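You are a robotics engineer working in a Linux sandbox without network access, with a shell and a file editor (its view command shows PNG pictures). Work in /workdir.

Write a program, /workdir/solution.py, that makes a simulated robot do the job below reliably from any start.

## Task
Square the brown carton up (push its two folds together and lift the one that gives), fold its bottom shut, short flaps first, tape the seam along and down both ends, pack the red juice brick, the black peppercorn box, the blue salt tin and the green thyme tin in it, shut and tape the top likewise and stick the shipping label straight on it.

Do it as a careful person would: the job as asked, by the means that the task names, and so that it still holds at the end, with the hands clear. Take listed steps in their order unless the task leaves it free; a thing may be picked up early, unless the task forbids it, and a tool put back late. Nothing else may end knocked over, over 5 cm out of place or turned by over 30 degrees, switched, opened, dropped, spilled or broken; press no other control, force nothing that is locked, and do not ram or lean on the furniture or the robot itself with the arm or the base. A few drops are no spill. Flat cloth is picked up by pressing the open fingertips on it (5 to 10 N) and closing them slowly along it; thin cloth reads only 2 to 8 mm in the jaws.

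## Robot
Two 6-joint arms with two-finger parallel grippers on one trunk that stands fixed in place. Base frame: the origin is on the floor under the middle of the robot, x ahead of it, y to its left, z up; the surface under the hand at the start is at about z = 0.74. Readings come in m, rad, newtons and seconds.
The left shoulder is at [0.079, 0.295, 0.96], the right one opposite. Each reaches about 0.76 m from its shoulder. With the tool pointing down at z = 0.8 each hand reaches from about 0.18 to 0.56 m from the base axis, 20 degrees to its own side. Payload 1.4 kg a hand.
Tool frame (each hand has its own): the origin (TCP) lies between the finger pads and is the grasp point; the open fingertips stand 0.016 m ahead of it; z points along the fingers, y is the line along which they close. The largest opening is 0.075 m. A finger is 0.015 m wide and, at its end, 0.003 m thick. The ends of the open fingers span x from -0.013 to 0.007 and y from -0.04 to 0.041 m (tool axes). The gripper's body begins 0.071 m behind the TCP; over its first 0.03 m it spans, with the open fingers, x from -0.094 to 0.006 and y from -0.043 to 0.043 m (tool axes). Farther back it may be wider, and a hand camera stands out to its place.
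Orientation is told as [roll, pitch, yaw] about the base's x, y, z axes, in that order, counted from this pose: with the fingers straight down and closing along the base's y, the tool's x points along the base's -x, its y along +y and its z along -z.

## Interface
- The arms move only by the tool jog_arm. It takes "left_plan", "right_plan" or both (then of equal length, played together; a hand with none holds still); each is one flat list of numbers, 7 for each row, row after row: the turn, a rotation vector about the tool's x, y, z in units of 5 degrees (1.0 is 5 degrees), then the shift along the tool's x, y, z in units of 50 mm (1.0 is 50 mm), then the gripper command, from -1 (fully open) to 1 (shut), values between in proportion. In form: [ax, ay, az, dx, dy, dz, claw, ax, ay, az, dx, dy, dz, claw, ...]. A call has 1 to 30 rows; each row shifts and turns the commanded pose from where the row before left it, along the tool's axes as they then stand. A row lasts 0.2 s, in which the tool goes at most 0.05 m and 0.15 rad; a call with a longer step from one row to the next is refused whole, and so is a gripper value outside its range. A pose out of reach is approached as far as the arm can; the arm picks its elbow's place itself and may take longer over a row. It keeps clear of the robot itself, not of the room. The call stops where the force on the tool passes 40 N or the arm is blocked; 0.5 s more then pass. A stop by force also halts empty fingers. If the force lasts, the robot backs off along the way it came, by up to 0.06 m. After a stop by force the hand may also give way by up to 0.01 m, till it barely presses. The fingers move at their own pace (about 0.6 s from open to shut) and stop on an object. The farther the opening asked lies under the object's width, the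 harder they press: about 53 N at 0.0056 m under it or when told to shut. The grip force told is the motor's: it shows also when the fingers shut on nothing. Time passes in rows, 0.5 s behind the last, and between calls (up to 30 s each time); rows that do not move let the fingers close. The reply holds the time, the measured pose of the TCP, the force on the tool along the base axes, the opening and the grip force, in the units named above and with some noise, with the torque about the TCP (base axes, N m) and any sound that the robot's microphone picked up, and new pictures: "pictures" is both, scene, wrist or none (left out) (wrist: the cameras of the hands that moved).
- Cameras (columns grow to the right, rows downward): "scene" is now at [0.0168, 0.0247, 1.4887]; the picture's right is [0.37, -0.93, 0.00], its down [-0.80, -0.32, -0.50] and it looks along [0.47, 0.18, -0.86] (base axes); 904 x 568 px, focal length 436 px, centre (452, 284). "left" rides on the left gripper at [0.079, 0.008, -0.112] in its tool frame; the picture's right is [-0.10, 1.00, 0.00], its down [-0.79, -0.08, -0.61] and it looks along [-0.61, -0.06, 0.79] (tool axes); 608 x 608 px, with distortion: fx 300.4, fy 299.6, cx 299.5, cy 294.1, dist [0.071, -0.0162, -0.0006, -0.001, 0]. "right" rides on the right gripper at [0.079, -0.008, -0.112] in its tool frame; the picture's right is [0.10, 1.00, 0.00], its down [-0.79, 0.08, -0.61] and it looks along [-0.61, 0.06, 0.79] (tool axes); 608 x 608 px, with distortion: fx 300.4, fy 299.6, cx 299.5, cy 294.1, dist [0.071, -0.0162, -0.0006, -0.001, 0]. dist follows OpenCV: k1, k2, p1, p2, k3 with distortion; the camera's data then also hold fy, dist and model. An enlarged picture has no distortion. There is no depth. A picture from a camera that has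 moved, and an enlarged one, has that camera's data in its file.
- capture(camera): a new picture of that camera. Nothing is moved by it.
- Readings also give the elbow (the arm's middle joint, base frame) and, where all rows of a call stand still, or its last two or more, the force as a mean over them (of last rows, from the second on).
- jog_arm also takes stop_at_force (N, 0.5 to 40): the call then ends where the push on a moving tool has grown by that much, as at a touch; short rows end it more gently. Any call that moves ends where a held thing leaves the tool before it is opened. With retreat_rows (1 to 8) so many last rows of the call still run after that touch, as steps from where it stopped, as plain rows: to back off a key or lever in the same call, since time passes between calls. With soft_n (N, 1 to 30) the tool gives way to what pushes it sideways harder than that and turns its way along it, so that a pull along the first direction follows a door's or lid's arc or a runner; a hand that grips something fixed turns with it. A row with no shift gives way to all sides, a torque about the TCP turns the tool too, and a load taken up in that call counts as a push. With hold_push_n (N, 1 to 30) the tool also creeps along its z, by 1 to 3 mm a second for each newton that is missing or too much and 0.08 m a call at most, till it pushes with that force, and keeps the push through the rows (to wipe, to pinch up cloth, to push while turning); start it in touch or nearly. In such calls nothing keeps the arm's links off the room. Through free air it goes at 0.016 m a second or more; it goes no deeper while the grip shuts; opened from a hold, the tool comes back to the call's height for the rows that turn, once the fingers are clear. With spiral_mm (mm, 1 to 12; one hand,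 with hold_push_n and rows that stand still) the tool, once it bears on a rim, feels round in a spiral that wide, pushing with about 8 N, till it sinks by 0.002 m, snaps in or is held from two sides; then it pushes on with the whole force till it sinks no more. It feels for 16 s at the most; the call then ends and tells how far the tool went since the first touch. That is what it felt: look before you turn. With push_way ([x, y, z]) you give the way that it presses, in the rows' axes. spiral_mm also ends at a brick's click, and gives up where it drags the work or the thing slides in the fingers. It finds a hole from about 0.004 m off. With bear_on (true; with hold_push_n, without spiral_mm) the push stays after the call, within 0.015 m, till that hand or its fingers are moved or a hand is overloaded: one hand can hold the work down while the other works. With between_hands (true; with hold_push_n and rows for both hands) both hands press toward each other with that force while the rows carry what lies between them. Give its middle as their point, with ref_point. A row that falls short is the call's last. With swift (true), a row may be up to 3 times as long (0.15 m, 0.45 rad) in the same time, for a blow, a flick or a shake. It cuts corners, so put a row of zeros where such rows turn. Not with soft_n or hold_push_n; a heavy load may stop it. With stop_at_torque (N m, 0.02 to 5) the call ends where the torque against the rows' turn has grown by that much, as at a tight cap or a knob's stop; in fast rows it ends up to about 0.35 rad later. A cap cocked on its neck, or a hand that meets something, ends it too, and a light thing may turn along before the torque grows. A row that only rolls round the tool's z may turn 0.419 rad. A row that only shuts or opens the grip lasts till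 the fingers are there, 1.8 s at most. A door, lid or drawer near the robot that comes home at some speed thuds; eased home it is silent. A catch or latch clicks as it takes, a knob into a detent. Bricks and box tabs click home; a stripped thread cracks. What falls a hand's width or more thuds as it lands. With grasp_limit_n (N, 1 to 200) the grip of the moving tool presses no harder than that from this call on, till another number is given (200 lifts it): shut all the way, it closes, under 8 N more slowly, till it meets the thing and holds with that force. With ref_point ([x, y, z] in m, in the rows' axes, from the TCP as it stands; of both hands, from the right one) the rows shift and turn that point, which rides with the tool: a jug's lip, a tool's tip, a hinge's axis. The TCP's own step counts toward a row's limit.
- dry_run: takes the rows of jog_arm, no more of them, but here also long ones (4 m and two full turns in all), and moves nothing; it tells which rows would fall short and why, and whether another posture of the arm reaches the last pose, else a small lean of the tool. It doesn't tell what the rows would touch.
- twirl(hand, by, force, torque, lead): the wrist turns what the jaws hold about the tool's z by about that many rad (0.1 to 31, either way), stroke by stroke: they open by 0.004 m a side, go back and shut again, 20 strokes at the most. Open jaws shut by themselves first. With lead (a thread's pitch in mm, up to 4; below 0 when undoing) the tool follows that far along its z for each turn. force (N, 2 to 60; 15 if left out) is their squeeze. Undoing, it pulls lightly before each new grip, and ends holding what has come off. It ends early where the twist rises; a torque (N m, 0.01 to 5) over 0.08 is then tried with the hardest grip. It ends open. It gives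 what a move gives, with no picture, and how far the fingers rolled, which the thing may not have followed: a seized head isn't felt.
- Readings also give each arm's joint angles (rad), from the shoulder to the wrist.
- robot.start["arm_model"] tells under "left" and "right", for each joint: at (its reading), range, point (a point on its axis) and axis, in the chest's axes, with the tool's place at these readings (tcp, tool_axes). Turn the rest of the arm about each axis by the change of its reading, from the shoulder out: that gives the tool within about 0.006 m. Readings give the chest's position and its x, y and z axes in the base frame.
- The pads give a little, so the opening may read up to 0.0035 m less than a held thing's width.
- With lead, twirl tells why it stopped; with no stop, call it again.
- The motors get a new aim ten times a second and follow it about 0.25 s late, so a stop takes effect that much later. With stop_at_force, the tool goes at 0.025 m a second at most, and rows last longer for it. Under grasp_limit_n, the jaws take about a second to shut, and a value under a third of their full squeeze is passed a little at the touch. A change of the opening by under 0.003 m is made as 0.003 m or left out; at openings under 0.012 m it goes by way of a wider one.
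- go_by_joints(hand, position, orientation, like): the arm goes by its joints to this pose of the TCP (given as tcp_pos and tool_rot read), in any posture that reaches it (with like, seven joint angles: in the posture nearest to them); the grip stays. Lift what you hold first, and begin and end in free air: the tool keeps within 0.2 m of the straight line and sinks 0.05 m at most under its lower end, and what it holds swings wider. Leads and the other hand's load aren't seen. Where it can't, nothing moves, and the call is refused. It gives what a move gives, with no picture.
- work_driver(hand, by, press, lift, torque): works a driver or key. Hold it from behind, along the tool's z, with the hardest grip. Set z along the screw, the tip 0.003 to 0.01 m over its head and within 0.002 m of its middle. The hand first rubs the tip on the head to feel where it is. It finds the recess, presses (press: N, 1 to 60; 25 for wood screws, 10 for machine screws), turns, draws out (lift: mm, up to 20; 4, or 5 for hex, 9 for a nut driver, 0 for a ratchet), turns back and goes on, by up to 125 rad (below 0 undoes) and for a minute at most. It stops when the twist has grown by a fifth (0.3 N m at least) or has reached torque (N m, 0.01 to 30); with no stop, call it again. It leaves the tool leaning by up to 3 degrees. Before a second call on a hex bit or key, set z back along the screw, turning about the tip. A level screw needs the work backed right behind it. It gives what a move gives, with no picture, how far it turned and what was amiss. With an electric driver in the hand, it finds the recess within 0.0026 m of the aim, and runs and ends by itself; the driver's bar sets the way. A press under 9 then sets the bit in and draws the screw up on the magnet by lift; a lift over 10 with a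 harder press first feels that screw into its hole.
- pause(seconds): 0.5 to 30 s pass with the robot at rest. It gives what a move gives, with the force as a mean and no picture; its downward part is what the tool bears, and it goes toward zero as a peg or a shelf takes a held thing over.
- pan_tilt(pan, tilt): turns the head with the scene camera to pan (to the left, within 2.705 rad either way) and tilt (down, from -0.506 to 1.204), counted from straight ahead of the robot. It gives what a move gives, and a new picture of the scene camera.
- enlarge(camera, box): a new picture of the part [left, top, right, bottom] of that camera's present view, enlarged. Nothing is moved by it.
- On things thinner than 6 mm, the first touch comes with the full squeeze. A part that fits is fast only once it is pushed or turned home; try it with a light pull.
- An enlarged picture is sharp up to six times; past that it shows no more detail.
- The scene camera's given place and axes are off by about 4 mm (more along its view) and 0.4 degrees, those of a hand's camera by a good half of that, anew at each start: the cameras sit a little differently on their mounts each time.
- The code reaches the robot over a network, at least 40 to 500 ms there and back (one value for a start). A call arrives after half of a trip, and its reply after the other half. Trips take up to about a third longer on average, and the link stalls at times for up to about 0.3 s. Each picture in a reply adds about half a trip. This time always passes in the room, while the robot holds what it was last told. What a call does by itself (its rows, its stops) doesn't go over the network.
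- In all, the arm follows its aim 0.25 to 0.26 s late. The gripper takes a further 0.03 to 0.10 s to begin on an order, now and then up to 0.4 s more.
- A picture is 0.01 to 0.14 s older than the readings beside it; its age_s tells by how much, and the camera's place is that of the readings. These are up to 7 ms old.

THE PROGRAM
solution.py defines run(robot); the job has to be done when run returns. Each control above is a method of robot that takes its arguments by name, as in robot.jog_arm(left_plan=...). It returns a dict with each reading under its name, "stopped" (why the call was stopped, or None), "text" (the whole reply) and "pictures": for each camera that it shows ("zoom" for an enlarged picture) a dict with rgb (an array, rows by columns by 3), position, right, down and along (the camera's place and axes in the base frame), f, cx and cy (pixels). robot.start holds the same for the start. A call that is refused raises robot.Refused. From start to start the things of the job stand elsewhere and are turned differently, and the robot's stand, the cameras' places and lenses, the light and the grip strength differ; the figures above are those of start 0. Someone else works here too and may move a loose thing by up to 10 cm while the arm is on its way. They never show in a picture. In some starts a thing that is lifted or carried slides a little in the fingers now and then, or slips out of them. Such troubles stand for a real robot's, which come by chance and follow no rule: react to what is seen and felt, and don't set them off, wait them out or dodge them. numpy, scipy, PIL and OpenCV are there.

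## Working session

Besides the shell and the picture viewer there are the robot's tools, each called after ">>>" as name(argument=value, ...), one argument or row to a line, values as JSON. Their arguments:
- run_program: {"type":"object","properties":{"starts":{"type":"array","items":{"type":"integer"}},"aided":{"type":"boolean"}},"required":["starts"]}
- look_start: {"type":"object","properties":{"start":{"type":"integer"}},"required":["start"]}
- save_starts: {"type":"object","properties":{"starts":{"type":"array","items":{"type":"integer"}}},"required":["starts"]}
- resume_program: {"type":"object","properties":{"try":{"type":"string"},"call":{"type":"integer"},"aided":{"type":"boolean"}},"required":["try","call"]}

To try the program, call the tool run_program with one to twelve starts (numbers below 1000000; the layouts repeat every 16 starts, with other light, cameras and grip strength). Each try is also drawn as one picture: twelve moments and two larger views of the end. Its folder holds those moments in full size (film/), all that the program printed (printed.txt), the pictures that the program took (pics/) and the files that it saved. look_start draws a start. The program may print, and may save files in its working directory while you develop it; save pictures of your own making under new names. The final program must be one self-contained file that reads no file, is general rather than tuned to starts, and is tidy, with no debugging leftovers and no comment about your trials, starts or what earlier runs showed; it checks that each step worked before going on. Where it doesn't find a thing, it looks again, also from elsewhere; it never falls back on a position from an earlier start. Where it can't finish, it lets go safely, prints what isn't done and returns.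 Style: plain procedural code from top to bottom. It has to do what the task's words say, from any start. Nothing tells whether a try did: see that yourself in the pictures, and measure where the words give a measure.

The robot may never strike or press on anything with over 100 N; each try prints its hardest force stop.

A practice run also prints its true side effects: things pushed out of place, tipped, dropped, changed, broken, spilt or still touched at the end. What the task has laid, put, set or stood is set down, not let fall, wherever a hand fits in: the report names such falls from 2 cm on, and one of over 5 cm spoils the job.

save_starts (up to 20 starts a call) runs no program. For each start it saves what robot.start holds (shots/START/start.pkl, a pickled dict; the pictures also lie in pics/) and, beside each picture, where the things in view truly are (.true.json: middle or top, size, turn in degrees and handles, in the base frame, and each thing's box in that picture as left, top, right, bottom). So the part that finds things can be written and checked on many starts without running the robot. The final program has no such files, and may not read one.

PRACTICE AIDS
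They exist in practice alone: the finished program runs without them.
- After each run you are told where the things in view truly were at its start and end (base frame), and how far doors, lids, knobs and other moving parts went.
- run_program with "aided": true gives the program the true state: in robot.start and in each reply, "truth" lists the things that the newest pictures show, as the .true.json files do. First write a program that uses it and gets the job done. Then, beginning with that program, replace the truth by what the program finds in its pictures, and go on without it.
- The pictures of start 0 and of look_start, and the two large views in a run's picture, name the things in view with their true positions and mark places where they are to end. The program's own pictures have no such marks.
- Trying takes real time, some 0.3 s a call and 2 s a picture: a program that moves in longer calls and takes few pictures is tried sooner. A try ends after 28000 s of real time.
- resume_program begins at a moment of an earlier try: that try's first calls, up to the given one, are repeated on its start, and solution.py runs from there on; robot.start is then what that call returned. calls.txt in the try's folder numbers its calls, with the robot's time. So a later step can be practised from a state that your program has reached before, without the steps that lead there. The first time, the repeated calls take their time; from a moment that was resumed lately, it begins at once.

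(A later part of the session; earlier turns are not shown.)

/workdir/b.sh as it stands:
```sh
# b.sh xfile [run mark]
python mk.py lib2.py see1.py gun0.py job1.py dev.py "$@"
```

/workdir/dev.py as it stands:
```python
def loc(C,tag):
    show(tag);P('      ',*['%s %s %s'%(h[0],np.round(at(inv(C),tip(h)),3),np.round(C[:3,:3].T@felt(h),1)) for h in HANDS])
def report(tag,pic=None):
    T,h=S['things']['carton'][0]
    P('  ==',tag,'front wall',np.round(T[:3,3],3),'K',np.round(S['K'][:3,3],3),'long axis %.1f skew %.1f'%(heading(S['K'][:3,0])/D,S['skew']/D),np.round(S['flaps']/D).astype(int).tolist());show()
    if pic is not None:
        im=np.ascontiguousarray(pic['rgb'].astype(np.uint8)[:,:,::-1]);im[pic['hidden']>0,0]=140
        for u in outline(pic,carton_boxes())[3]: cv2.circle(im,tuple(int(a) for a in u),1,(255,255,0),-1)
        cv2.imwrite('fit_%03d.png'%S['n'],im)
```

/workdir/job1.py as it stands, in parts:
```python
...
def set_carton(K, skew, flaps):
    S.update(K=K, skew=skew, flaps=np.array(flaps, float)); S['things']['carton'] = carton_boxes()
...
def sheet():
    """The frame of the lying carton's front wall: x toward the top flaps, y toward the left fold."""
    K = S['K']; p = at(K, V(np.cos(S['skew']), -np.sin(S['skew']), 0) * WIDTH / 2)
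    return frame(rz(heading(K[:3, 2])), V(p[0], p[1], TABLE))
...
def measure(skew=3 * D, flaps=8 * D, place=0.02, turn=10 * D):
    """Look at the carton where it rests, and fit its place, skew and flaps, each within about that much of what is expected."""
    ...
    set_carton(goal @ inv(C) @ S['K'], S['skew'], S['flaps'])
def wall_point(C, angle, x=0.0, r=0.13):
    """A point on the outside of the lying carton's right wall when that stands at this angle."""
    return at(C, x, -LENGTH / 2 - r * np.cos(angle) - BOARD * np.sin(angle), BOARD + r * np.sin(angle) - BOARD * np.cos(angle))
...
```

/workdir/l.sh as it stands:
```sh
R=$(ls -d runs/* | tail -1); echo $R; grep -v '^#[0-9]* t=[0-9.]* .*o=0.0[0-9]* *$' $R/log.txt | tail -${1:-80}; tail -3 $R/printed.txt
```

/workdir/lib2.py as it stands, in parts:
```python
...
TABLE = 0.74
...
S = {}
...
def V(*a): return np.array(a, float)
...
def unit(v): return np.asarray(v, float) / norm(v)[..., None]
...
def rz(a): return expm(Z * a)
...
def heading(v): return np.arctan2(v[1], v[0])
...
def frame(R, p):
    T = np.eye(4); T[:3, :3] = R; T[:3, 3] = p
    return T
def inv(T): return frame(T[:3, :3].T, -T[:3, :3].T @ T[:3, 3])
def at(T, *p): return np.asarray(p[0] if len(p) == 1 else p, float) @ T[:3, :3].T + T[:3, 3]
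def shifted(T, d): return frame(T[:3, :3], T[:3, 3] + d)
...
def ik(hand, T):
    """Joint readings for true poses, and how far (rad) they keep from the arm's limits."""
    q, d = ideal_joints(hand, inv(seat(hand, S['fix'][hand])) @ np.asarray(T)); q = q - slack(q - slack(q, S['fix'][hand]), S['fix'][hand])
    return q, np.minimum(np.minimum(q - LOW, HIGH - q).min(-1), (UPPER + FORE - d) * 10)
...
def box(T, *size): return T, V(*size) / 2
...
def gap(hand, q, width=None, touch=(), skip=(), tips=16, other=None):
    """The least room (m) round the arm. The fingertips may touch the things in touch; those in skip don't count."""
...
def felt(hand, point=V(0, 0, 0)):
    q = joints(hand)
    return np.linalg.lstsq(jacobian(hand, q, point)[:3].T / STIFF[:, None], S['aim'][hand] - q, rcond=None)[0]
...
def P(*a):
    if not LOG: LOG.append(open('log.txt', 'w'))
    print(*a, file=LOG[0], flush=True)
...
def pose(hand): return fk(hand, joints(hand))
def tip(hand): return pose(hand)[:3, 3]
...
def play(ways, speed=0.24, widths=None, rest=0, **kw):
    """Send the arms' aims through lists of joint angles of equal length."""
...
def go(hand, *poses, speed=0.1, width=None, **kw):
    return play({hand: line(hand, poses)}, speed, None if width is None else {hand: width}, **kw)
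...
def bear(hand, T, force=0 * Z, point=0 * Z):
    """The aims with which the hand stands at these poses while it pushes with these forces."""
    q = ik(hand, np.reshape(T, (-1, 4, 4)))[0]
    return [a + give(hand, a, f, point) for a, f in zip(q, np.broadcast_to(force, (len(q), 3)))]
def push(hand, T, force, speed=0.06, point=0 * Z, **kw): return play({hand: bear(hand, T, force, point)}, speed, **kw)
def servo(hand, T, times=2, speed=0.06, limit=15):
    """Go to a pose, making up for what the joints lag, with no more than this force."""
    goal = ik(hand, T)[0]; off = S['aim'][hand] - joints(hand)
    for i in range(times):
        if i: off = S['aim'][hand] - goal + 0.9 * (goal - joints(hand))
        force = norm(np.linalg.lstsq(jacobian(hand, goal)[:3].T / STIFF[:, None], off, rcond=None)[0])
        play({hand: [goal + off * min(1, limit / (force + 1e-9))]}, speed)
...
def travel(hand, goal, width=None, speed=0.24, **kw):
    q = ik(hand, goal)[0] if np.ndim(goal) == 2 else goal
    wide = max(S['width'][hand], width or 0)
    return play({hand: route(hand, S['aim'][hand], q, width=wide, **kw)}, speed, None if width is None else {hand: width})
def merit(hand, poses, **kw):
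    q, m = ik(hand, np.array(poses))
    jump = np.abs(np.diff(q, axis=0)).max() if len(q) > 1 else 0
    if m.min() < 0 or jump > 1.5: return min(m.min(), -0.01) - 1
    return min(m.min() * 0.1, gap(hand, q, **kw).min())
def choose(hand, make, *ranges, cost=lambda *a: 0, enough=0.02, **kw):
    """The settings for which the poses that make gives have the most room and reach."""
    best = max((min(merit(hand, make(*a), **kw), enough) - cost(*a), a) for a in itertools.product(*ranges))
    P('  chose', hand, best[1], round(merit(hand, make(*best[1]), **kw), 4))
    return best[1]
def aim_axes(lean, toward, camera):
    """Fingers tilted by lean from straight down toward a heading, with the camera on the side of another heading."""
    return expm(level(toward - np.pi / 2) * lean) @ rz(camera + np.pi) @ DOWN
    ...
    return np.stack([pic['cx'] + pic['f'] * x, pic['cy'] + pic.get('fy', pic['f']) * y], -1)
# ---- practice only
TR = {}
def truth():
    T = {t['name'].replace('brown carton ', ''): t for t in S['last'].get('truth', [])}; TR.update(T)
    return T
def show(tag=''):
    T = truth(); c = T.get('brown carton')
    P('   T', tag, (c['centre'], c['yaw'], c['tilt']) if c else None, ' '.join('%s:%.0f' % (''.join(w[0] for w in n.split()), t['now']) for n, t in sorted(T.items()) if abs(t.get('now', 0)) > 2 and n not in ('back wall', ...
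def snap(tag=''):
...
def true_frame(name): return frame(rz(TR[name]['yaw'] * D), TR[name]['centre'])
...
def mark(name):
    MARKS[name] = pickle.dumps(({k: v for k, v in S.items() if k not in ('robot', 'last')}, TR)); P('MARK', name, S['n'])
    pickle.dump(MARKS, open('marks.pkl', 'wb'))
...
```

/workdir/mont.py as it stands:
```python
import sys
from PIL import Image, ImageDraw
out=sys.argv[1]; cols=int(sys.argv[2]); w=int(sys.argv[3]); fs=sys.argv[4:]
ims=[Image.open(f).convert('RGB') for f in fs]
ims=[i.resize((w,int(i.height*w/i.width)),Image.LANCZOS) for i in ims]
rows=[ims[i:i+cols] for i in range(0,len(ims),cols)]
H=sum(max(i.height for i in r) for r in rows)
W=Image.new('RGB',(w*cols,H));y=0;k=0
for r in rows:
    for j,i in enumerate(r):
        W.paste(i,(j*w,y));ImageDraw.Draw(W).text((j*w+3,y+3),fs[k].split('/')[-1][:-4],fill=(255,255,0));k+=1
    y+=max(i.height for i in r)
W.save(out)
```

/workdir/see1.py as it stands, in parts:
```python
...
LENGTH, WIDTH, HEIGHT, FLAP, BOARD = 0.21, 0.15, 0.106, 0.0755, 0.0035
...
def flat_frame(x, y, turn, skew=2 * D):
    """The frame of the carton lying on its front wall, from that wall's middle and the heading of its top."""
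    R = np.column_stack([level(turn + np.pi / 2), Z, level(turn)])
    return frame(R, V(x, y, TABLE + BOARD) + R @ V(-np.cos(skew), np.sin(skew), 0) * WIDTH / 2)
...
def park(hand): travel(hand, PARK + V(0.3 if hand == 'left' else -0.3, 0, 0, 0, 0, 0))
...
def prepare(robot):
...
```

View /workdir/runs/024_start6/film.png

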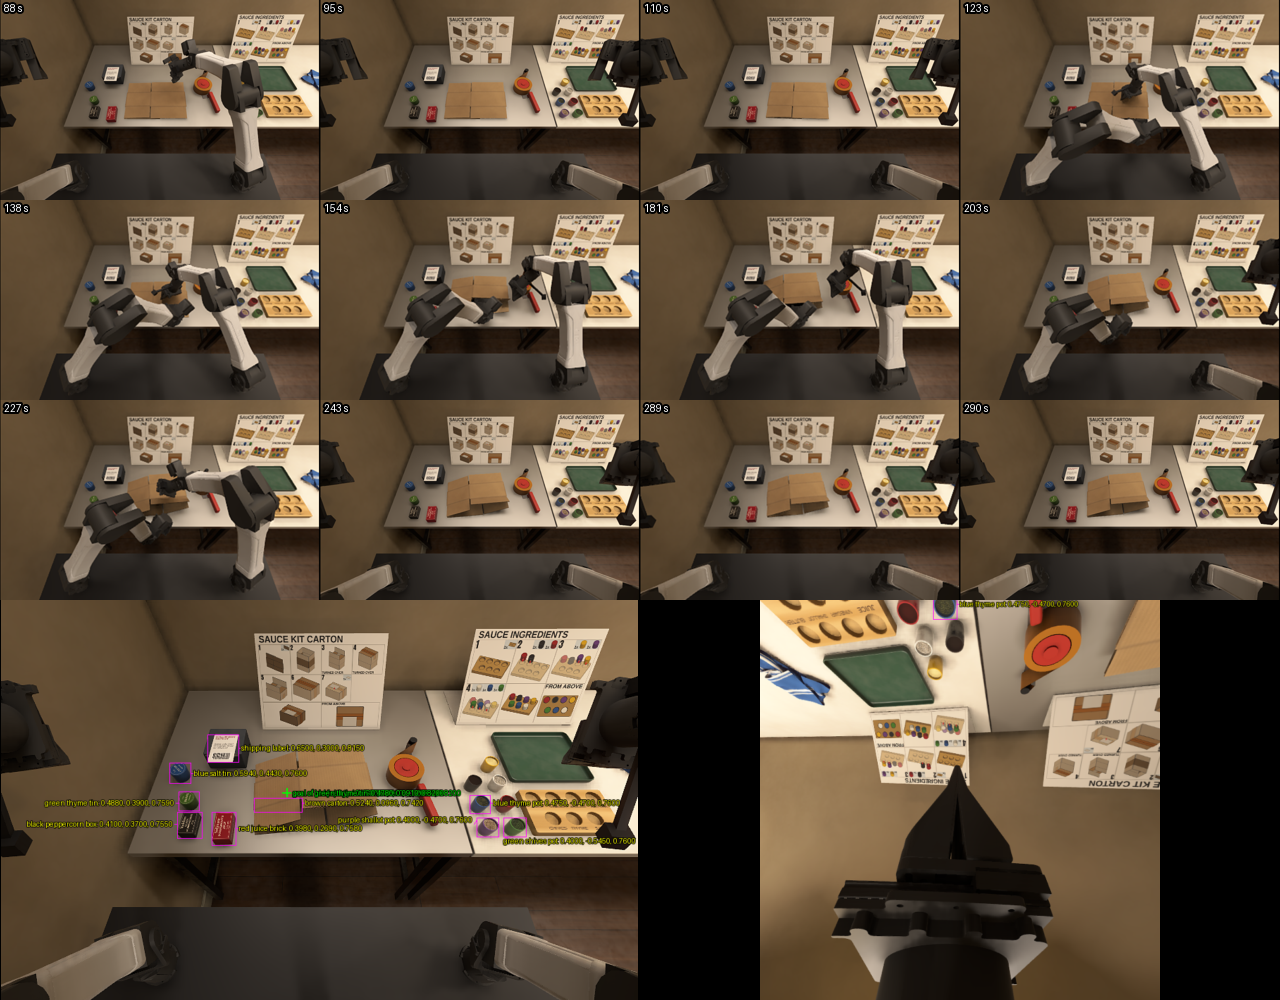

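```bash
cd /workdir && grep -n "^#" runs/024_start6/log.txt | sed -n '3,9p;58,66p' | cut -c1-200; ls runs/024_start6/ ; python mont.py v/a.png 2 640 runs/024_start6/film/*0[5-7]*.png runs/024_start6/fit_123.png; ls runs/024_start6/film
```

```text
6:#66 t=102.6 r p=[ 0.5071 -0.0415  0.7501] F=[-0.3  0.2 -6.9] o=0.0699
7:#67 t=104.1 r p=[ 0.5089 -0.0633  0.7495] F=[ 0.3 -3.5 -6.5] o=0.0699
8:#68 t=105.5 r p=[ 0.5081 -0.062   0.7511] F=[ 0.1 -0.7 -2.8] o=0.0699
9:#69 t=106.8 r p=[ 0.503 -0.069  0.777] F=[ 0.6 -1.   3.5] o=0.0699
10:#70 t=109.9 r p=[ 0.3184 -0.3768  1.1459] F=[ 0.9 -0.6 -1.5] o=0.0699
15:#73 t=114.8 r p=[ 0.4857 -0.0086  0.8013] F=[-0.1  0.8 -0.8] o=0.0000
16:#74 t=116.1 r p=[ 0.4929 -0.0052  0.7541] F=[ 0.   1.9 -2.9] o=0.0000
102:#125 t=198.1 l p=[0.4251 0.1265 0.7429] F=[ 5.6 -1.4 -5.2] o=0.0000
103:#126 t=199.8 l p=[0.4237 0.1279 0.741 ] F=[-2.2  0.3 -6.6] o=0.0000
104:#127 t=203.2 l p=[0.3926 0.0022 0.7384] F=[ 0.6 -2.  -7.9] o=0.0000
105:#128 t=205.1 l p=[0.3927 0.0058 0.7365] F=[  1.    0.4 -14.5] o=0.0000
109:#129 t=209.0 r p=[ 0.4987 -0.2386  0.7595] F=[ 2.1  2.1 -4.2] o=0.0000
110:#130 t=210.9 r p=[ 0.4896 -0.208   0.8035] F=[-1.9 -1.9  4.1] o=0.0000
111:#131 t=212.2 r p=[ 0.4937 -0.2097  0.819 ] F=[-1.3 -2.   3.4] o=0.0000
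114:#132 t=213.5 r p=[ 0.4906 -0.1918  0.8424] F=[-1.3 -1.7  3. ] o=0.0000
115:#133 t=214.4 r p=[ 0.4934 -0.1907  0.8449] F=[-1.2 -1.2  2.2] o=0.0000
calls.txt
film
film.png
fit_063.png
fit_072.png
fit_123.png
fit_152.png
fit_176.png
log.txt
marks.pkl
pics
printed.txt
solution.py
00_88s.png
01_95s.png
02_110s.png
03_123s.png
04_138s.png
05_154s.png
06_181s.png
07_203s.png
08_227s.png
09_243s.png
10_289s.png
11_290s.png
```

```bash
cd /workdir && cat > x9.py <<'E'
def run(robot):
    st=prepare(robot)
    c=TR['brown carton'];set_carton(flat_frame(*c['centre'][:2],(c['yaw']+90)*D),2*D,np.zeros((2,4)))
    C=sheet()
    def drag(w,lean,toward,cam,y,d,N):
        c=TR['brown carton'];C=frame(rz((c['yaw']+90)*D),(*c['centre'][:2],TABLE))
        T=frame(aim_axes(lean*D,toward*D,cam*D),at(C,-0.02,y,0.01))
        travel('right',shifted(T,0.04*Z),w,skip=['carton']);go('right',shifted(T,-0.006*Z));push('right',T,-N*Z)
        a=tip('right');c0=np.array(TR['brown carton']['centre']);P('== drag',w,lean,toward,cam,y,d,N)
        for t in (0.33,0.66,1):
            push('right',shifted(T,d*t),-N*Z+3*unit(d),speed=0.04)
            P('   finger',np.round(tip('right')-a,3),'carton',np.round(np.array(TR['brown carton']['centre'])-c0,3),TR['brown carton']['yaw'],np.round(felt('right'),1))
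        push('right',pose('right'),0*Z);go('right',shifted(pose('right'),0.04*Z))
    drag(0.07,0,0,120,-0.075,V(-0.09,0,0),6)
    drag(0,0,0,120,-0.075,V(0.09,0,0),6)
    drag(0.07,0,0,90,-0.075,V(-0.09,0,0),12)
    drag(0.0,20,90,180,-0.075,V(0.09,0,0),6)
    drag(0.0,20,0,90,-0.075,V(-0.09,0,0),3)
E
sh b.sh x9.py 019 calibrated && python mock.py 6 | tail -3; grep -E "chose|UNREACH" log.txt
```

```text
runs/019_start6 call 61
UNREACHABLE right [1.9515 1.4786 0.2427 2.9676 1.5338 0.5782] -1.432590368097111
UNREACHABLE right [1.9862 1.4785 0.4954 2.9737 1.5112 0.4726] -1.4387233608031569
UNREACHABLE right [0.5721 1.1434 0.9338 1.0428 0.0599 2.1409] -0.08188548793684225
UNREACHABLE right [ 1.9673  1.4788  0.2427 -3.1092  1.4703  0.4078] -1.5741968136972975
UNREACHABLE right [ 1.9713  1.4259  0.7754 -0.9674  1.2919 -3.1411] -1.0821199236503416
UNREACHABLE right [ 0.6491  0.8744  1.5234  0.4414 -0.1538  2.1932] -0.13422850176587087
UNREACHABLE right [1.9612 1.3297 0.2415 1.2403 1.2252 2.2305] -0.17146886249497362
```

>>> resume_program(
  try="runs/019_start6",
  call=61,
  aided=true,
)

```text
start 6: the program ran to its end; ended at 163 s after 40 calls; force stops 0; side effects: none; picture: runs/025_start6/film.png
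truly, at the start (base frame, m): brown carton middle [0.505, 0.1, 0.742], turned -90.0 degrees; red juice brick middle [0.398, 0.269, 0.758], turned 2.0 degrees; brown carton inside top [0.458, 0.1, 0.818], turned -90.0 degrees; black peppercorn box middle [0.41, 0.37, 0.755], turned 0.0 degrees; blue salt tin middle [0.594, 0.443, 0.76], turned -133.0 degrees; green thyme tin middle [0.488, 0.39, 0.759], turned -179.0 degrees; shipping label middle [0.65, 0.3, 0.815], turned -90.0 degrees; brown carton back bottom flap middle [0.414, -0.05, 0.751], turned to 0.0 degrees (shut 90.0, open 0.0); brown carton front bottom flap middle [0.414, 0.1, 0.742], turned to 0.0 degrees (shut 90.0, open 0.0); brown carton left bottom flap middle [0.418, 0.13, 0.748], turned to 0.0 degrees (shut 90.0, open 0.0); brown carton right bottom flap middle [0.418, -0.08, 0.744], turned to -0.0 degrees (shut 90.0, open 0.0); brown carton back wall middle [0.505, -0.05, 0.751], turned to 178.0 degrees (shut 90.0, open 0.0); brown carton left wall middle [0.505, 0.13, 0.748], turned to 2.0 degrees (shut 90.0, open 0.0); brown carton back top flap middle [0.596, -0.05, 0.751], turned to 0.0 degrees (shut 90.0, open 0.0); brown carton left top flap middle [0.592, 0.13, 0.748], turned to 0.0 degrees (shut 90.0, open 0.0); brown carton front top flap middle [0.596, 0.1, 0.742], turned to 0.0 degrees (shut 90.0, open 0.0)
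truly, at the end (base frame, m): brown carton middle [0.392, 0.113, 0.742], turned -84.0 degrees; red juice brick middle [0.398, 0.269, 0.758], turned 2.0 degrees; brown carton inside top [0.345, 0.108, 0.818], turned -84.0 degrees; black peppercorn box middle [0.41, 0.37, 0.755], turned 0.0 degrees; blue salt tin middle [0.594, 0.443, 0.76], turned -133.0 degrees; green thyme tin middle [0.488, 0.39, 0.759], turned -179.0 degrees; shipping label middle [0.65, 0.3, 0.815], turned -90.0 degrees; brown carton back wall middle [0.408, -0.036, 0.751], turned to 178.0 degrees (shut 90.0, open 0.0); brown carton back bottom flap middle [0.317, -0.046, 0.751], turned to 0.5 degrees (shut 90.0, open 0.0); brown carton front bottom flap middle [0.301, 0.103, 0.742], turned to 0.1 degrees (shut 90.0, open 0.0); brown carton left wall middle [0.388, 0.143, 0.748], turned to 2.0 degrees (shut 90.0, open 0.0); brown carton left bottom flap middle [0.301, 0.134, 0.748], turned to 0.0 degrees (shut 90.0, open 0.0); brown carton back top flap middle [0.499, -0.026, 0.751], turned to 0.0 degrees (shut 90.0, open 0.0); brown carton front top flap middle [0.482, 0.123, 0.742], turned to 0.0 degrees (shut 90.0, open 0.0); brown carton left top flap middle [0.475, 0.152, 0.748], turned to 0.0 degrees (shut 90.0, open 0.0); red tape gun middle [0.554, -0.281, 0.769], turned 10.0 degrees
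truly, parts that move: brown carton back bottom flap turns from 90 (shut) to 0 (open) degrees: 0 at the start, 0 to 0.9 on the way, 0.5 at the end; brown carton front bottom flap turns from 90 (shut) to 0 (open) degrees: 0 at the start, 0 to 0.1 on the way, 0.1 at the end; brown carton left bottom flap turns from 90 (shut) to 0 (open) degrees: 0 at the start, 0 to 0 on the way, 0 at the end; brown carton right bottom flap turns from 90 (shut) to 0 (open) degrees: -0 at the start, -0 to -0 on the way, -0 at the end; brown carton back wall turns from 90 (shut) to 0 (open) degrees: 178 at the start, 178 to 178 on the way, 178 at the end; brown carton left wall turns from 90 (shut) to 0 (open) degrees: 2 at the start, 2 to 2 on the way, 2 at the end; brown carton back top flap turns from 90 (shut) to 0 (open) degrees: 0 at the start, 0 to 0 on the way, 0 at the end; brown carton left top flap turns from 90 (shut) to 0 (open) degrees: 0 at the start, 0 to 0 on the way, 0 at the end
```

```bash
cd /workdir && sh l.sh 90 | cut -c1-230
```

```text
runs/025_start6
== drag 0.07 0 0 120 -0.075 [-0.09  0.    0.  ] 6
   finger [-0.033 -0.001 -0.001] carton [-0.027 -0.001  0.   ] -89.0 [-2.5  0.4 -6.7]
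   finger [-0.062  0.    -0.001] carton [-0.058  0.001  0.   ] -87.0 [-2.4  0.4 -6.8]
   finger [-0.092  0.001 -0.001] carton [-0.087  0.003  0.   ] -85.0 [-2.4  0.3 -6.6]
== drag 0 0 0 120 -0.075 [0.09 0.   0.  ] 6
   finger [ 0.036 -0.001  0.   ] carton [ 0.036 -0.001  0.   ] -89.0 [ 1.5 -0.3 -5.1]
   finger [0.069 0.002 0.001] carton [0.076 0.    0.   ] -95.0 [ 1.  -0.6 -4.8]
   finger [ 0.071  0.002 -0.001] carton [0.076 0.    0.   ] -95.0 [  2.1  -0.8 -11.2]
UNREACHABLE right [0.5676 1.3935 0.2418 1.5191 0.0944 1.6042] -0.030116144887454288
UNREACHABLE right [0.605  1.0011 1.2139 0.9046 0.0604 2.1737] -0.11474356197916391
== drag 0.07 0 0 90 -0.075 [-0.09  0.    0.  ] 12
   finger [-0.031  0.    -0.   ] carton [-0.031  0.002  0.   ] -95.0 [ -3.2  -0.  -11.7]
   finger [-0.061  0.    -0.   ] carton [-0.064  0.004  0.   ] -93.0 [ -3.3  -0.1 -11.7]
   finger [-0.094  0.    -0.   ] carton [-0.1    0.006  0.   ] -90.0 [ -3.5  -0.1 -11.4]
== drag 0.0 20 90 180 -0.075 [0.09 0.   0.  ] 6
   finger [ 0.034 -0.001  0.001] carton [ 0.033 -0.001  0.   ] -90.0 [ 2.1 -0.  -5.7]
   finger [ 0.065 -0.001  0.001] carton [0.064 0.    0.   ] -90.0 [ 1.6 -0.2 -5.4]
   finger [ 0.096 -0.002  0.001] carton [ 0.096 -0.001  0.   ] -90.0 [ 1.5 -0.1 -5.4]
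UNREACHABLE right [ 0.6751  0.8638  1.5427  0.4377 -0.1606  2.2188] -0.15984678910079175
== drag 0.0 20 0 90 -0.075 [-0.09  0.    0.  ] 3
   finger [-0.033  0.002 -0.001] carton [-0.033  0.003  0.   ] -89.0 [-2.7 -0.7 -3.5]
   finger [-0.066  0.003 -0.001] carton [-0.068  0.005  0.   ] -87.0 [-2.2 -0.7 -4. ]
   finger [-0.098  0.003 -0.001] carton [-0.103  0.006  0.   ] -84.0 [-2.2 -0.5 -4.2]
```

```bash
cd /workdir && cat x7.py; grep -v '^#' runs/023_start6/log.txt | cut -c1-200 | tail -40; ls runs/023_start6/pics
```

```text
def press(moves,speed=0.05,**kw):
    """moves: hand -> (pose, force, point)"""
    ways={}
    for h,(T,F,pt) in moves.items():
        q=ik(h,shifted(T,-T[:3,:3]@pt))[0];ways[h]=[q+give(h,q,F,pt)]
    return play(ways,speed,**kw)
def run(robot):
    st=prepare(robot)
    C=frame(rz((TR['brown carton']['yaw']+90)*D),(*TR['brown carton']['centre'][:2],TABLE));A=C[:3,:3];yaw=heading(A[:,0])
    W=lambda R,*p:frame(R,at(C,*p))
    w=0.04;S['things']['label']=[box(true_frame('shipping label'),0.076,0.114,0.004)];C=shifted(C,-0.025*A[:,0])
    mk=lambda l,t,c:[W(aim_axes(l*D,yaw+t*D,yaw+c*D),0,0.122,z) for z in (0.05,0.002)]
    RL=mk(*choose('left',mk,(35,40),(-90,-75,-60),(0,15,-15,180,165,195),width=0,touch=['table'],skip=['arm'],cost=lambda l,t,c:abs(t+90)*1e-4))[0][:3,:3]
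    mk=lambda l,t,c:[W(aim_axes(l*D,yaw+t*D,yaw+c*D),0,y,z) for y,z in ((-0.26,0.012),(-0.1,0.15),(0.015,0.09))]
    RR=mk(*choose('right',mk,(25,30),(90,),(0,180),width=w,touch=['table'],skip=['arm']))[0][:3,:3]
    pl=V(0,0,0);pr=V(0,-np.sign(RR[2,1])*w/2,0)
    def loc(tag):
        show(tag);P('      L',np.round(at(inv(C),tip('left')),3),np.round(A.T@felt('left'),1),'R',np.round(at(inv(C),at(pose('right'),pr)),3),np.round(A.T@felt('right',pr),1))
    TR_=lambda *p:shifted(W(RR,*p),-RR@pr)
    travel('left',W(RL,0,0.122,0.06),0);travel('right',TR_(0,-0.275,0.06),w)
    go('left',W(RL,0,0.122,-0.006),speed=0.06);go('right',TR_(0,-0.275,-0.006),speed=0.06);loc('down')
    press({'left':(W(RL,0,0.1,-0.004),0*Z,pl),'right':(W(RR,0,-0.25,-0.004),0*Z,pr)});loc('touch')
    for F in (6,12,18,24):
        press({'left':(W(RL,0,0.108,0),A@V(0,-F,-2),pl),'right':(W(RR,0,-0.256,0.001),A@V(0,F,0),pr)});loc(F)
    for z,F in ((0.012,24),(0.025,24),(0.04,24),(0.055,24),(0.07,20)):
        th=np.arcsin(z/0.15);d=unit(V(0,0.21+0.15*np.cos(th),-z))
        press({'left':(W(RL,0,0.108,0),A@V(0,-F,-2),pl),'right':(W(RR,0,-0.106-0.15*np.cos(th),z),A@(d*F+V(0,0,1.5)),pr)});loc(z)
    snap();mark('opened')
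    if TR['left wall']['now']<10: return
    for a,F in ((40,14),(55,12),(70,11),(85,11),(98,11)):
        th=a*D;z=0.145*np.sin(th);d=unit(V(0,0.21+0.15*np.cos(th),-z))
        press({'left':(W(RL,0,0.108,0),A@V(0,-F*d[1],-2),pl),'right':(W(RR,0,-0.108-0.145*np.cos(th),z+0.002),A@(d*F),pr)});loc(a)
    snap();mark('upright')
  chose left (40, -75, 180) 0.0237
  chose right (30, 90, 180) -1.1005
   T down ([0.505, 0.1, 0.742], -90.0, 0) bbf:0.0 btf:0.0 bw:178.0 fbf:0.0 ftf:0.0 lbf:0.0 ltf:0.0 lw:2.0
      L [0.003 0.125 0.   ] [ 0.7 -2.3 -2.2] R [ 0.005 -0.274  0.01 ] [ 0.2  2.4 -5.4]
   T touch ([0.507, 0.101, 0.742], -91.0, 0) bbf:0.0 btf:0.0 bw:178.0 fbf:0.0 ftf:0.0 lbf:0.0 ltf:0.0 lw:2.0
      L [0.005 0.107 0.001] [ 0.9 -2.9 -2.4] R [ 0.004 -0.251  0.003] [-0.3  1.  -2.2]
   T 6 ([0.506, 0.1, 0.742], -91.0, 0) bbf:0.0 btf:0.0 bw:178.0 fbf:0.0 ftf:0.0 lbf:0.0 ltf:0.0 lw:2.0
      L [0.003 0.104 0.001] [-0.5 -5.4 -1. ] R [ 0.003 -0.249  0.003] [-0.5  4.8  0.3]
   T 12 ([0.503, 0.1, 0.742], -90.0, 0) bbf:0.0 btf:0.0 bw:178.0 fbf:0.0 ftf:0.0 lbf:0.0 ltf:0.0 lw:2.0
      L [0.002 0.102 0.002] [ -0.5 -11.1  -1. ] R [ 0.001 -0.247  0.004] [-0.5 10.5  0.4]
   T 18 ([0.5, 0.1, 0.742], -89.0, 0) bbf:0.0 btf:0.0 bw:178.0 fbf:0.0 ftf:0.0 lbf:0.0 ltf:0.0 lw:2.0
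      L [-0.003  0.1    0.001] [ -0.1 -16.9  -1.2] R [ 0.002 -0.244  0.004] [-0.7 16.1  0.6]
   T 24 ([0.5, 0.1, 0.742], -89.0, 0) bbf:0.0 btf:0.0 bw:178.0 fbf:0.0 ftf:0.0 lbf:0.0 ltf:0.0 lw:2.0
      L [-0.004  0.099  0.002] [ -0.  -22.8  -1.3] R [ 0.002 -0.242  0.005] [-0.9 21.8  0.7]
   T 0.012 ([0.499, 0.1, 0.742], -89.0, 0) bbf:0.0 btf:0.0 bw:178.0 fbf:0.0 ftf:0.0 lbf:0.0 ltf:0.0 lw:2.0
      L [-0.004  0.099  0.002] [ -0.  -22.8  -1.3] R [ 0.001 -0.242  0.007] [-1.2 20.2  4.4]
   T 0.025 ([0.5, 0.1, 0.748], -89.0, 3) bbf:0.0 btf:0.0 bw:178.0 fbf:0.0 ftf:0.0 lbf:0.0 ltf:0.0 lw:2.0
      L [-0.004  0.099  0.002] [ -0.1 -22.8  -1.2] R [ 0.002 -0.242  0.025] [-0.9 21.2  1.5]
   T 0.04 ([0.499, 0.1, 0.75], -89.0, 5) bbf:0.0 btf:0.0 bw:178.0 fbf:0.0 ftf:0.0 lbf:0.0 ltf:0.0 lw:2.0
      L [-0.004  0.098  0.002] [ -0.1 -22.8  -1.2] R [ 0.002 -0.241  0.033] [-0.7 20.6  2.1]
   T 0.055 ([0.5, 0.1, 0.754], -89.0, 7) bbf:0.0 btf:0.0 bw:178.0 fbf:0.0 ftf:0.0 lbf:0.0 ltf:0.0 lw:2.0
      L [-0.004  0.098  0.002] [ -0.1 -22.8  -1.2] R [ 0.003 -0.239  0.048] [-0.7 20.8  0.7]
   T 0.07 ([0.5, 0.098, 0.771], -89.0, 16) bbf:0.0 btf:0.0 bw:178.0 fbf:-0.0 ftf:0.2 lbf:0.0 ltf:0.0 lw:2.0
      L [-0.006  0.095  0.002] [ -0.2 -17.5  -0.7] R [-0.    -0.214  0.074] [-0.6 14.  -1.1]
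   T  ([0.5, 0.098, 0.771], -89.0, 16) bbf:0.0 btf:0.0 bw:178.0 fbf:-0.0 ftf:0.2 lbf:0.0 ltf:0.0 lw:2.0
MARK opened 76
095_scene.json
095_scene.png
```

```bash
cd /workdir
python - <<'E'
s=open('job1.py').read()
i=s.index('def wall_point')
s=s[:i]+'''def notch(C, angle, toward, camera, x=0.0, width=0.025):
    """The pose in which the open fingertips straddle the lying carton's right fold when its walls stand at this angle."""
    dip = max(42 * D, angle / 2); yaw = heading(C[:3, 0]); R = aim_axes(np.pi / 2 - dip, yaw + toward * D, yaw + (toward + camera) * D); a = max(angle, dip)
    fold = V(x, -LENGTH / 2 - WIDTH * np.cos(angle) - BOARD * np.sin(angle), BOARD + WIDTH * np.sin(angle) - BOARD * np.cos(angle))
    deep = min(width * np.cos(dip) / np.sin(a), (fold[2] + 0.002) / np.sin(dip))
    return frame(R, at(C, fold + deep * V(0, np.cos(a), -np.sin(a))) + np.sign(R[2, 1]) * R[:, 1] * width / 2)
def open_carton():
    """Raise the back flap, pin the front flap under it, and lift the right fold."""
    C = sheet(); A = C[:3, :3]; yaw = heading(A[:, 0]); spot = lambda R, *p: frame(R, at(C, *p))
    mk = lambda l, t: [spot(aim_axes(l * D, yaw + t * D, yaw + (t + 90) * D), *p) for p in ((-0.155, -0.13, 0.04), (-0.155, -0.13, 0), (-0.1, -0.13, 0.06), (-0.06, -0.07, 0.004))]
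    RL = mk(*choose('left', mk, (48, 44), (0, -10, -20), width=0, touch=['table'], skip=['arm', 'carton'], cost=lambda l, t: -(l + t / 2) * 1e-4))[0][:3, :3]
    mk = lambda l, t, c: [spot(aim_axes(l * D, yaw + t * D, yaw + c * D), -0.02, -0.09, z) for z in (0.06, 0.0125)]
    up, down = mk(*choose('right', mk, (0, 15), range(-90, 91, 30), range(0, 360, 30), width=0, touch=['table', 'carton'], other=ik('left', spot(RL, -0.1, -0.1, 0.005))[0], cost=lambda l, t, c: l * 1e-4, enough=0.03))
    travel('right', up, 0); go('right', shifted(down, -0.008 * Z)); push('right', down, -12 * Z)
    travel('left', spot(RL, -0.155, -0.13, 0.04), 0)
    go('left', spot(RL, -0.155, -0.13, -0.004), spot(RL, -0.115, -0.13, -0.004), speed=0.06)
    push('left', frame(RL, tip('left')), 5 * A[:, 0]); e = at(inv(C), tip('left'))
    loc(C, 'edge')  # dev
    for a in np.arange(10, 51, 10) * D:
        servo('left', spot(RL, e[0] + FLAP * (1 - np.cos(a)) + 0.005, -0.13, e[2] + FLAP * np.sin(a) + 0.003))
    e = at(inv(C), tip('left'))
    for s in (0.5, 1): servo('left', spot(RL, *(e + (V(-0.066, -0.07, 0.003) - e) * s)))
    pin = frame(RL, tip('left')); push('left', pin, -8 * Z); push('left', pin, -16 * Z); go('right', shifted(pose('right'), 0.05 * Z))
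    loc(C, 'pinned')  # dev
    def mk(t, c):
        T = notch(C, 2 * D, t, c, -0.025)
        return [shifted(T, A @ V(0, -0.02, 0.06)), shifted(T, A @ V(0, -0.02, 0.002)), T] + [notch(C, a * D, t, c, -0.025) for a in (10, 20, 32, 44, 56)]
    up, down, under, *arc = mk(*choose('right', mk, range(70, 111, 10), (90, -90), width=0.025, touch=['table'], skip=['carton'], cost=lambda t, c: abs(t - 90) * 1e-4, enough=0.015))
    travel('right', up, 0.025); go('right', shifted(down, -0.006 * Z)); push('right', down, -3 * Z); push('right', under, A @ V(0, 4, -2))
    loc(C, 'under')  # dev
    for T in arc:
        push('right', T, A @ V(0, 4, 5))
        loc(C, 'lift')  # dev
    go('right', *arc[-2:1:-1], shifted(arc[1], A @ V(0, -0.04, 0.02)), shifted(arc[1], A @ V(0, -0.04, 0.08)))
    push('left', pin, 0 * Z); go('left', up_from(pin))
    flaps = np.zeros((2, 4)); flaps[0, 2] = -28 * D
    set_carton(flat_frame(*at(C, 0, 0.005, 0)[:2], yaw, 20 * D), 20 * D, flaps)
def up_from(T): return shifted(T, 0.015 * Z - 0.09 * T[:3, 2] * V(1, 1, 0.6))
def bend_walls(angle, shift):
    """Push the two folds together till the walls stand at this angle; the left fold moves to the right by shift meanwhile."""
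    C = sheet(); A = C[:3, :3]; yaw = heading(A[:, 0]); skew = S['skew']
    angles = np.linspace(skew, 110 * D, 7); slid = [shifted(C, -A[:, 1] * shift * s) for s in (np.cos(skew) - np.cos(angles)) / (np.cos(skew) - np.cos(110 * D))]
    def mk(l, t, c):
        R = aim_axes(l * D, yaw + t * D, yaw + (t + c) * D)
        return [frame(R, at(C, 0, LENGTH / 2 + 0.015, z)) for z in (0.06, 0.003)] + [frame(R, at(G, 0, LENGTH / 2 + 0.003, 0.003)) for G in slid]
    up, down, *stop = mk(*choose('left', mk, (48, 44), range(-105, -59, 15), (90, -90), width=0, touch=['table'], skip=['carton', 'arm'], cost=lambda l, t, c: (abs(t + 90) - l) * 1e-4, enough=0.015))
    mk = lambda t, c: [shifted(notch(C, skew, t, c), A @ V(0, -0.045, 0.04))] + [notch(G, a, t, c) for G, a in zip(slid + slid[-1:], [*angles, angle])]
    t, c = choose('right', mk, range(70, 111, 10), (90, -90), width=0.025, touch=['table'], skip=['carton', 'arm'], cost=lambda t, c: abs(t - 90) * 1e-4); near, *arc, last = mk(t, c)
    travel('left', up, 0); go('left', shifted(down, -0.006 * Z)); push('left', stop[0], -3 * Z)
    travel('right', near, 0.025); go('right', shifted(arc[0], -0.03 * A[:, 1]), arc[0])
    loc(C, 'set')  # dev
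    for L, R, a in zip(stop, arc, angles):
        F = (4 if a == skew else 12) * unit(L[:3, 3] - R[:3, 3])
        play({'left': bear('left', L, -F * V(1, 1, 0) - 3 * Z), 'right': bear('right', R, F)}, 0.08)
        loc(C, round(a / D))  # dev
    G = slid[-1]; F = A @ V(0, 4, -18)
    play({'left': bear('left', stop[-1], -3 * A[:, 1] - 2 * Z), 'right': bear('right', notch(G, 115 * D, t, c), F)}, 0.08)
    loc(C, 'down')  # dev
    go('left', shifted(stop[-1], A @ V(0, 0.02, 0.02)), shifted(stop[-1], A @ V(0, 0.11, 0.11)))
    loc(C, 'left off')  # dev
    for a in np.linspace(115 * D, angle, 4)[1:]:
        push('right', notch(G, a, t, c), A @ V(0, 3, -15))
        loc(C, (round(a / D), np.round(notch(G, a, t, c)[2, 3] - TABLE, 3)))  # dev
    rest = 0.7 * (angle - 15 * D)
    for a, f in ((angle - 15 * D, 9), (angle - 30 * D, 4), (rest, 0)):
        push('right', notch(G, a, t, c), A @ V(0, 0.2, -1) * f)
        loc(C, 'back')  # dev
    go('right', shifted(notch(G, rest, t, c), A @ V(0, -0.06, 0.05)))
    set_carton(flat_frame(*G[:2, 3], yaw, rest), rest, S['flaps'])
'''
open('job1.py','w').write(s)
E
cat > x8.py <<'E'
def run(robot):
    st=prepare(robot)
    if st=='calibrated':
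        c=TR['brown carton'];set_carton(flat_frame(*c['centre'][:2],(c['yaw']+90)*D),2*D,np.zeros((2,4)))
        S['things']['label']=[box(true_frame('shipping label'),0.076,0.114,0.004)]
        measure(0.1*D,0.1*D)
        open_carton();park('left');park('right');measure(15*D,10*D);mark('opened');st='opened'
    if st=='opened':
        bend_walls(140*D,0.11);park('left');park('right');measure(8*D)
        mark('squared')
E
sh b.sh x8.py 019 calibrated && python mock.py 6 | tail -3; grep -E "chose|UNREACH" log.txt
```

```text
runs/019_start6 call 61
  chose left (44, 0) 0.0238
  chose right (15, 90, 120) 0.0321
UNREACHABLE right [1.4329 1.5283 0.6626 0.9018 0.8869 2.2544] -0.19541473447875157
  chose right (110, 90) -0.0176
UNREACHABLE right [ 0.0378  1.2594  0.5007  1.6836  0.8444 -0.4477] -0.14861625320612015
  chose left (48, -75, -90) 0.0141
  chose right (80, 90) 0.0084
```

```bash
cd /workdir && python - <<'E'
s=open('job1.py').read()
s=s.replace("def notch(C, angle, toward, camera, x=0.0, width=0.025):","def notch(C, angle, dip, toward, camera, x=0.0, width=0.025):").replace("dip = max(42 * D, angle / 2)","dip = max(dip * D, angle / 2)")
s=s.replace("def mk(t, c):\n        T = notch(C, 2 * D, t, c, -0.025)","def mk(d, t, c):\n        T = notch(C, 2 * D, d, t, c, -0.025)").replace("notch(C, a * D, t, c, -0.025)","notch(C, a * D, d, t, c, -0.025)")
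s=s.replace("choose('right', mk, range(70, 111, 10), (90, -90), width=0.025, touch=['table'], skip=['carton'], cost=lambda t, c: abs(t - 90) * 1e-4, enough=0.015)","choose('right', mk, (42, 48, 54, 60), range(70, 111, 10), (90, -90), width=0.025, touch=['table'], skip=['carton'], cost=lambda d, t, c: (abs(t - 90) + d) * 1e-4, enough=0.015)")
s=s.replace("mk = lambda t, c: [shifted(notch(C, skew, t, c), A @ V(0, -0.045, 0.04))] + [notch(G, a, t, c)","mk = lambda *way: [shifted(notch(C, skew, *way), A @ V(0, -0.045, 0.04))] + [notch(G, a, *way)")
s=s.replace("t, c = choose('right', mk, range(70, 111, 10), (90, -90), width=0.025, touch=['table'], skip=['carton', 'arm'], cost=lambda t, c: abs(t - 90) * 1e-4); near, *arc, last = mk(t, c)","way = choose('right', mk, (42, 48, 54), range(70, 111, 10), (90, -90), width=0.025, touch=['table'], skip=['carton', 'arm'], cost=lambda d, t, c: (abs(t - 90) + d) * 1e-4, enough=0.015); near, *arc, last = mk(*way)")
for a in ("115 * D","a","rest"): s=s.replace("notch(G, %s, t, c)"%a,"notch(G, %s, *way)"%a)
open('job1.py','w').write(s)
E
sh b.sh x8.py 019 calibrated && python mock.py 6 | tail -3; grep -E "chose|UNREACH" log.txt
```

```text
runs/019_start6 call 61
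  chose left (44, 0) 0.0238
  chose right (15, 90, 120) 0.0321
UNREACHABLE right [1.4329 1.5283 0.6626 0.9018 0.8869 2.2544] -0.19541473447875157
  chose right (60, 110, 90) 0.0024
  chose left (48, -75, -90) 0.0141
  chose right (48, 70, 90) 0.0149
```

```bash
cd /workdir && python - <<'E'
s=open('lib2.py').read()
s=s.replace("    P('  chose', hand, best[1], round(merit(hand, make(*best[1]), **kw), 4))\n","    P('  chose', hand, best[1], round(merit(hand, make(*best[1]), **kw), 4), why(hand, make(*best[1]), enough, **kw))  # dev\n")
s=s.replace("# ---- practice only\n","""# ---- practice only
def why(hand, poses, enough, skip=(), **kw):
    q, m = ik(hand, np.array(poses)); names = list(S['things']) + ['arm']; out = {'reach': (round(m.min(), 2), int(m.argmin()), np.round(q[m.argmin()], 1).tolist())} if m.min() < enough * 10 else {}
    for n in names + ['self']:
        g = gap(hand, q, skip=[k for k in names if k != n or k in skip], **kw)
        if g.min() < enough: out[n] = (round(g.min(), 3), int(g.argmin()))
    return str(out).replace('np.float64', '')
""")
open('lib2.py','w').write(s)
E
sh b.sh x8.py 019 calibrated && python mock.py 6 | tail -3; grep -E "chose|UNREACH" log.txt
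```

```text
runs/019_start6 call 61
  chose left (44, 0) 0.0238 {}
  chose right (15, 90, 120) 0.0321 {}
UNREACHABLE right [1.4329 1.5283 0.6626 0.9018 0.8869 2.2544] -0.19541473447875157
  chose right (60, 110, 90) 0.0024 {'reach': ((0.1), 7, [0.3, 1.1, 0.6, 1.4, 0.6, -0.1]), 'red tape gun': ((0.002), 1)}
  chose left (48, -75, -90) 0.0141 {'label': ((0.014), 1)}
  chose right (48, 70, 90) 0.0149 {'red tape gun': ((0.015), 1)}
```

>>> resume_program(
  try="runs/019_start6",
  call=61,
  aided=true,
)

```text
start 6: the program crashed; ended at 180 s after 52 calls; force stops 0; side effects: kit carton right is still touched; kit carton left is still touched; picture: runs/026_start6/film.png
truly, at the start (base frame, m): brown carton middle [0.505, 0.1, 0.742], turned -90.0 degrees; red juice brick middle [0.398, 0.269, 0.758], turned 2.0 degrees; brown carton inside top [0.458, 0.1, 0.818], turned -90.0 degrees; black peppercorn box middle [0.41, 0.37, 0.755], turned 0.0 degrees; blue salt tin middle [0.594, 0.443, 0.76], turned -133.0 degrees; green thyme tin middle [0.488, 0.39, 0.759], turned -179.0 degrees; shipping label middle [0.65, 0.3, 0.815], turned -90.0 degrees; brown carton back bottom flap middle [0.414, -0.05, 0.751], turned to 0.0 degrees (shut 90.0, open 0.0); brown carton front bottom flap middle [0.414, 0.1, 0.742], turned to 0.0 degrees (shut 90.0, open 0.0); brown carton left bottom flap middle [0.418, 0.13, 0.748], turned to 0.0 degrees (shut 90.0, open 0.0); brown carton right bottom flap middle [0.418, -0.08, 0.744], turned to -0.0 degrees (shut 90.0, open 0.0); brown carton back wall middle [0.505, -0.05, 0.751], turned to 178.0 degrees (shut 90.0, open 0.0); brown carton left wall middle [0.505, 0.13, 0.748], turned to 2.0 degrees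 (shut 90.0, open 0.0); brown carton back top flap middle [0.596, -0.05, 0.751], turned to 0.0 degrees (shut 90.0, open 0.0); brown carton left top flap middle [0.592, 0.13, 0.748], turned to 0.0 degrees (shut 90.0, open 0.0); brown carton front top flap middle [0.596, 0.1, 0.742], turned to 0.0 degrees (shut 90.0, open 0.0)
truly, at the end (base frame, m): brown carton middle [0.517, 0.016, 0.742], turned -91.0 degrees; red juice brick middle [0.398, 0.269, 0.758], turned 2.0 degrees; brown carton inside top [0.47, 0.016, 0.819], turned -91.0 degrees; black peppercorn box middle [0.41, 0.37, 0.755], turned 0.0 degrees; blue salt tin middle [0.594, 0.443, 0.76], turned -133.0 degrees; green thyme tin middle [0.488, 0.39, 0.759], turned -179.0 degrees; shipping label middle [0.65, 0.3, 0.815], turned -90.0 degrees; brown carton left wall middle [0.519, 0.152, 0.814], turned to 113.2 degrees (shut 90.0, open 0.0); brown carton right wall middle [0.516, -0.062, 0.814], turned to 113.2 degrees (shut 90.0, open 0.0); brown carton left bottom flap middle [0.431, 0.153, 0.814], turned to 0.0 degrees (shut 90.0, open 0.0); brown carton left top flap middle [0.606, 0.151, 0.814], turned to -0.0 degrees (shut 90.0, open 0.0); brown carton right top flap middle [0.604, -0.062, 0.813], turned to 0.2 degrees (shut 90.0, open 0.0); brown carton right bottom flap middle [0.429, -0.061, 0.813], turned to -0.2 degrees (shut 90.0, open 0.0); brown carton back wall middle [0.518, 0.074, 0.884], turned to 66.8 degrees (shut 90.0, open 0.0); brown carton front bottom flap middle [0.426, 0.017, 0.743], turned to 0.0 degrees (shut 90.0, open 0.0); brown carton back top flap middle [0.609, 0.073, 0.884], turned to 0.0 degrees (shut 90.0, open 0.0)
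truly, parts that move: brown carton back bottom flap turns from 90 (shut) to 0 (open) degrees: 0 at the start, -51.5 to 4.8 on the way, -8.2 at the end; brown carton front bottom flap turns from 90 (shut) to 0 (open) degrees: 0 at the start, -0.6 to 0 on the way, 0 at the end; brown carton left bottom flap turns from 90 (shut) to 0 (open) degrees: 0 at the start, 0 to 0 on the way, 0 at the end; brown carton right bottom flap turns from 90 (shut) to 0 (open) degrees: -0 at the start, -0.2 to -0 on the way, -0.2 at the end; brown carton back wall turns from 90 (shut) to 0 (open) degrees: 178 at the start, 66.8 to 178 on the way, 66.8 at the end; brown carton left wall turns from 90 (shut) to 0 (open) degrees: 2 at the start, 2 to 113.2 on the way, 113.2 at the end; brown carton back top flap turns from 90 (shut) to 0 (open) degrees: 0 at the start, 0 to 0 on the way, 0 at the end; brown carton left top flap turns from 90 (shut) to 0 (open) degrees: 0 at the start, 0 to 0.1 on the way, -0 at the end
Traceback (most recent call last):
  File "solution.py", line 580, in run
    bend_walls(140*D,0.11);park('left');park('right');measure(8*D)
    ~~~~~~~~~~^^^^^^^^^^^^
  File "solution.py", line 547, in bend_walls
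    play({'left': bear('left', L, -F * V(1, 1, 0) - 3 * Z), 'right': bear('right', R, F)}, 0.08)
    ~~~~^^^^^^^^^^^^^^^^^^^^^^^^^^^^^^^^^^^^^^^^^^^^^^^^^^^^^^^^^^^^^^^^^^^^^^^^^^^^^^^^^^^^^^^^
  File "solution.py", line 180, in play
    raise Failed(r['stopped'] or 'out of reach')
<run_path>.Failed: stopped in row 2 (right hand): the held thing left the tool; the commanded pose is now the measured one
```

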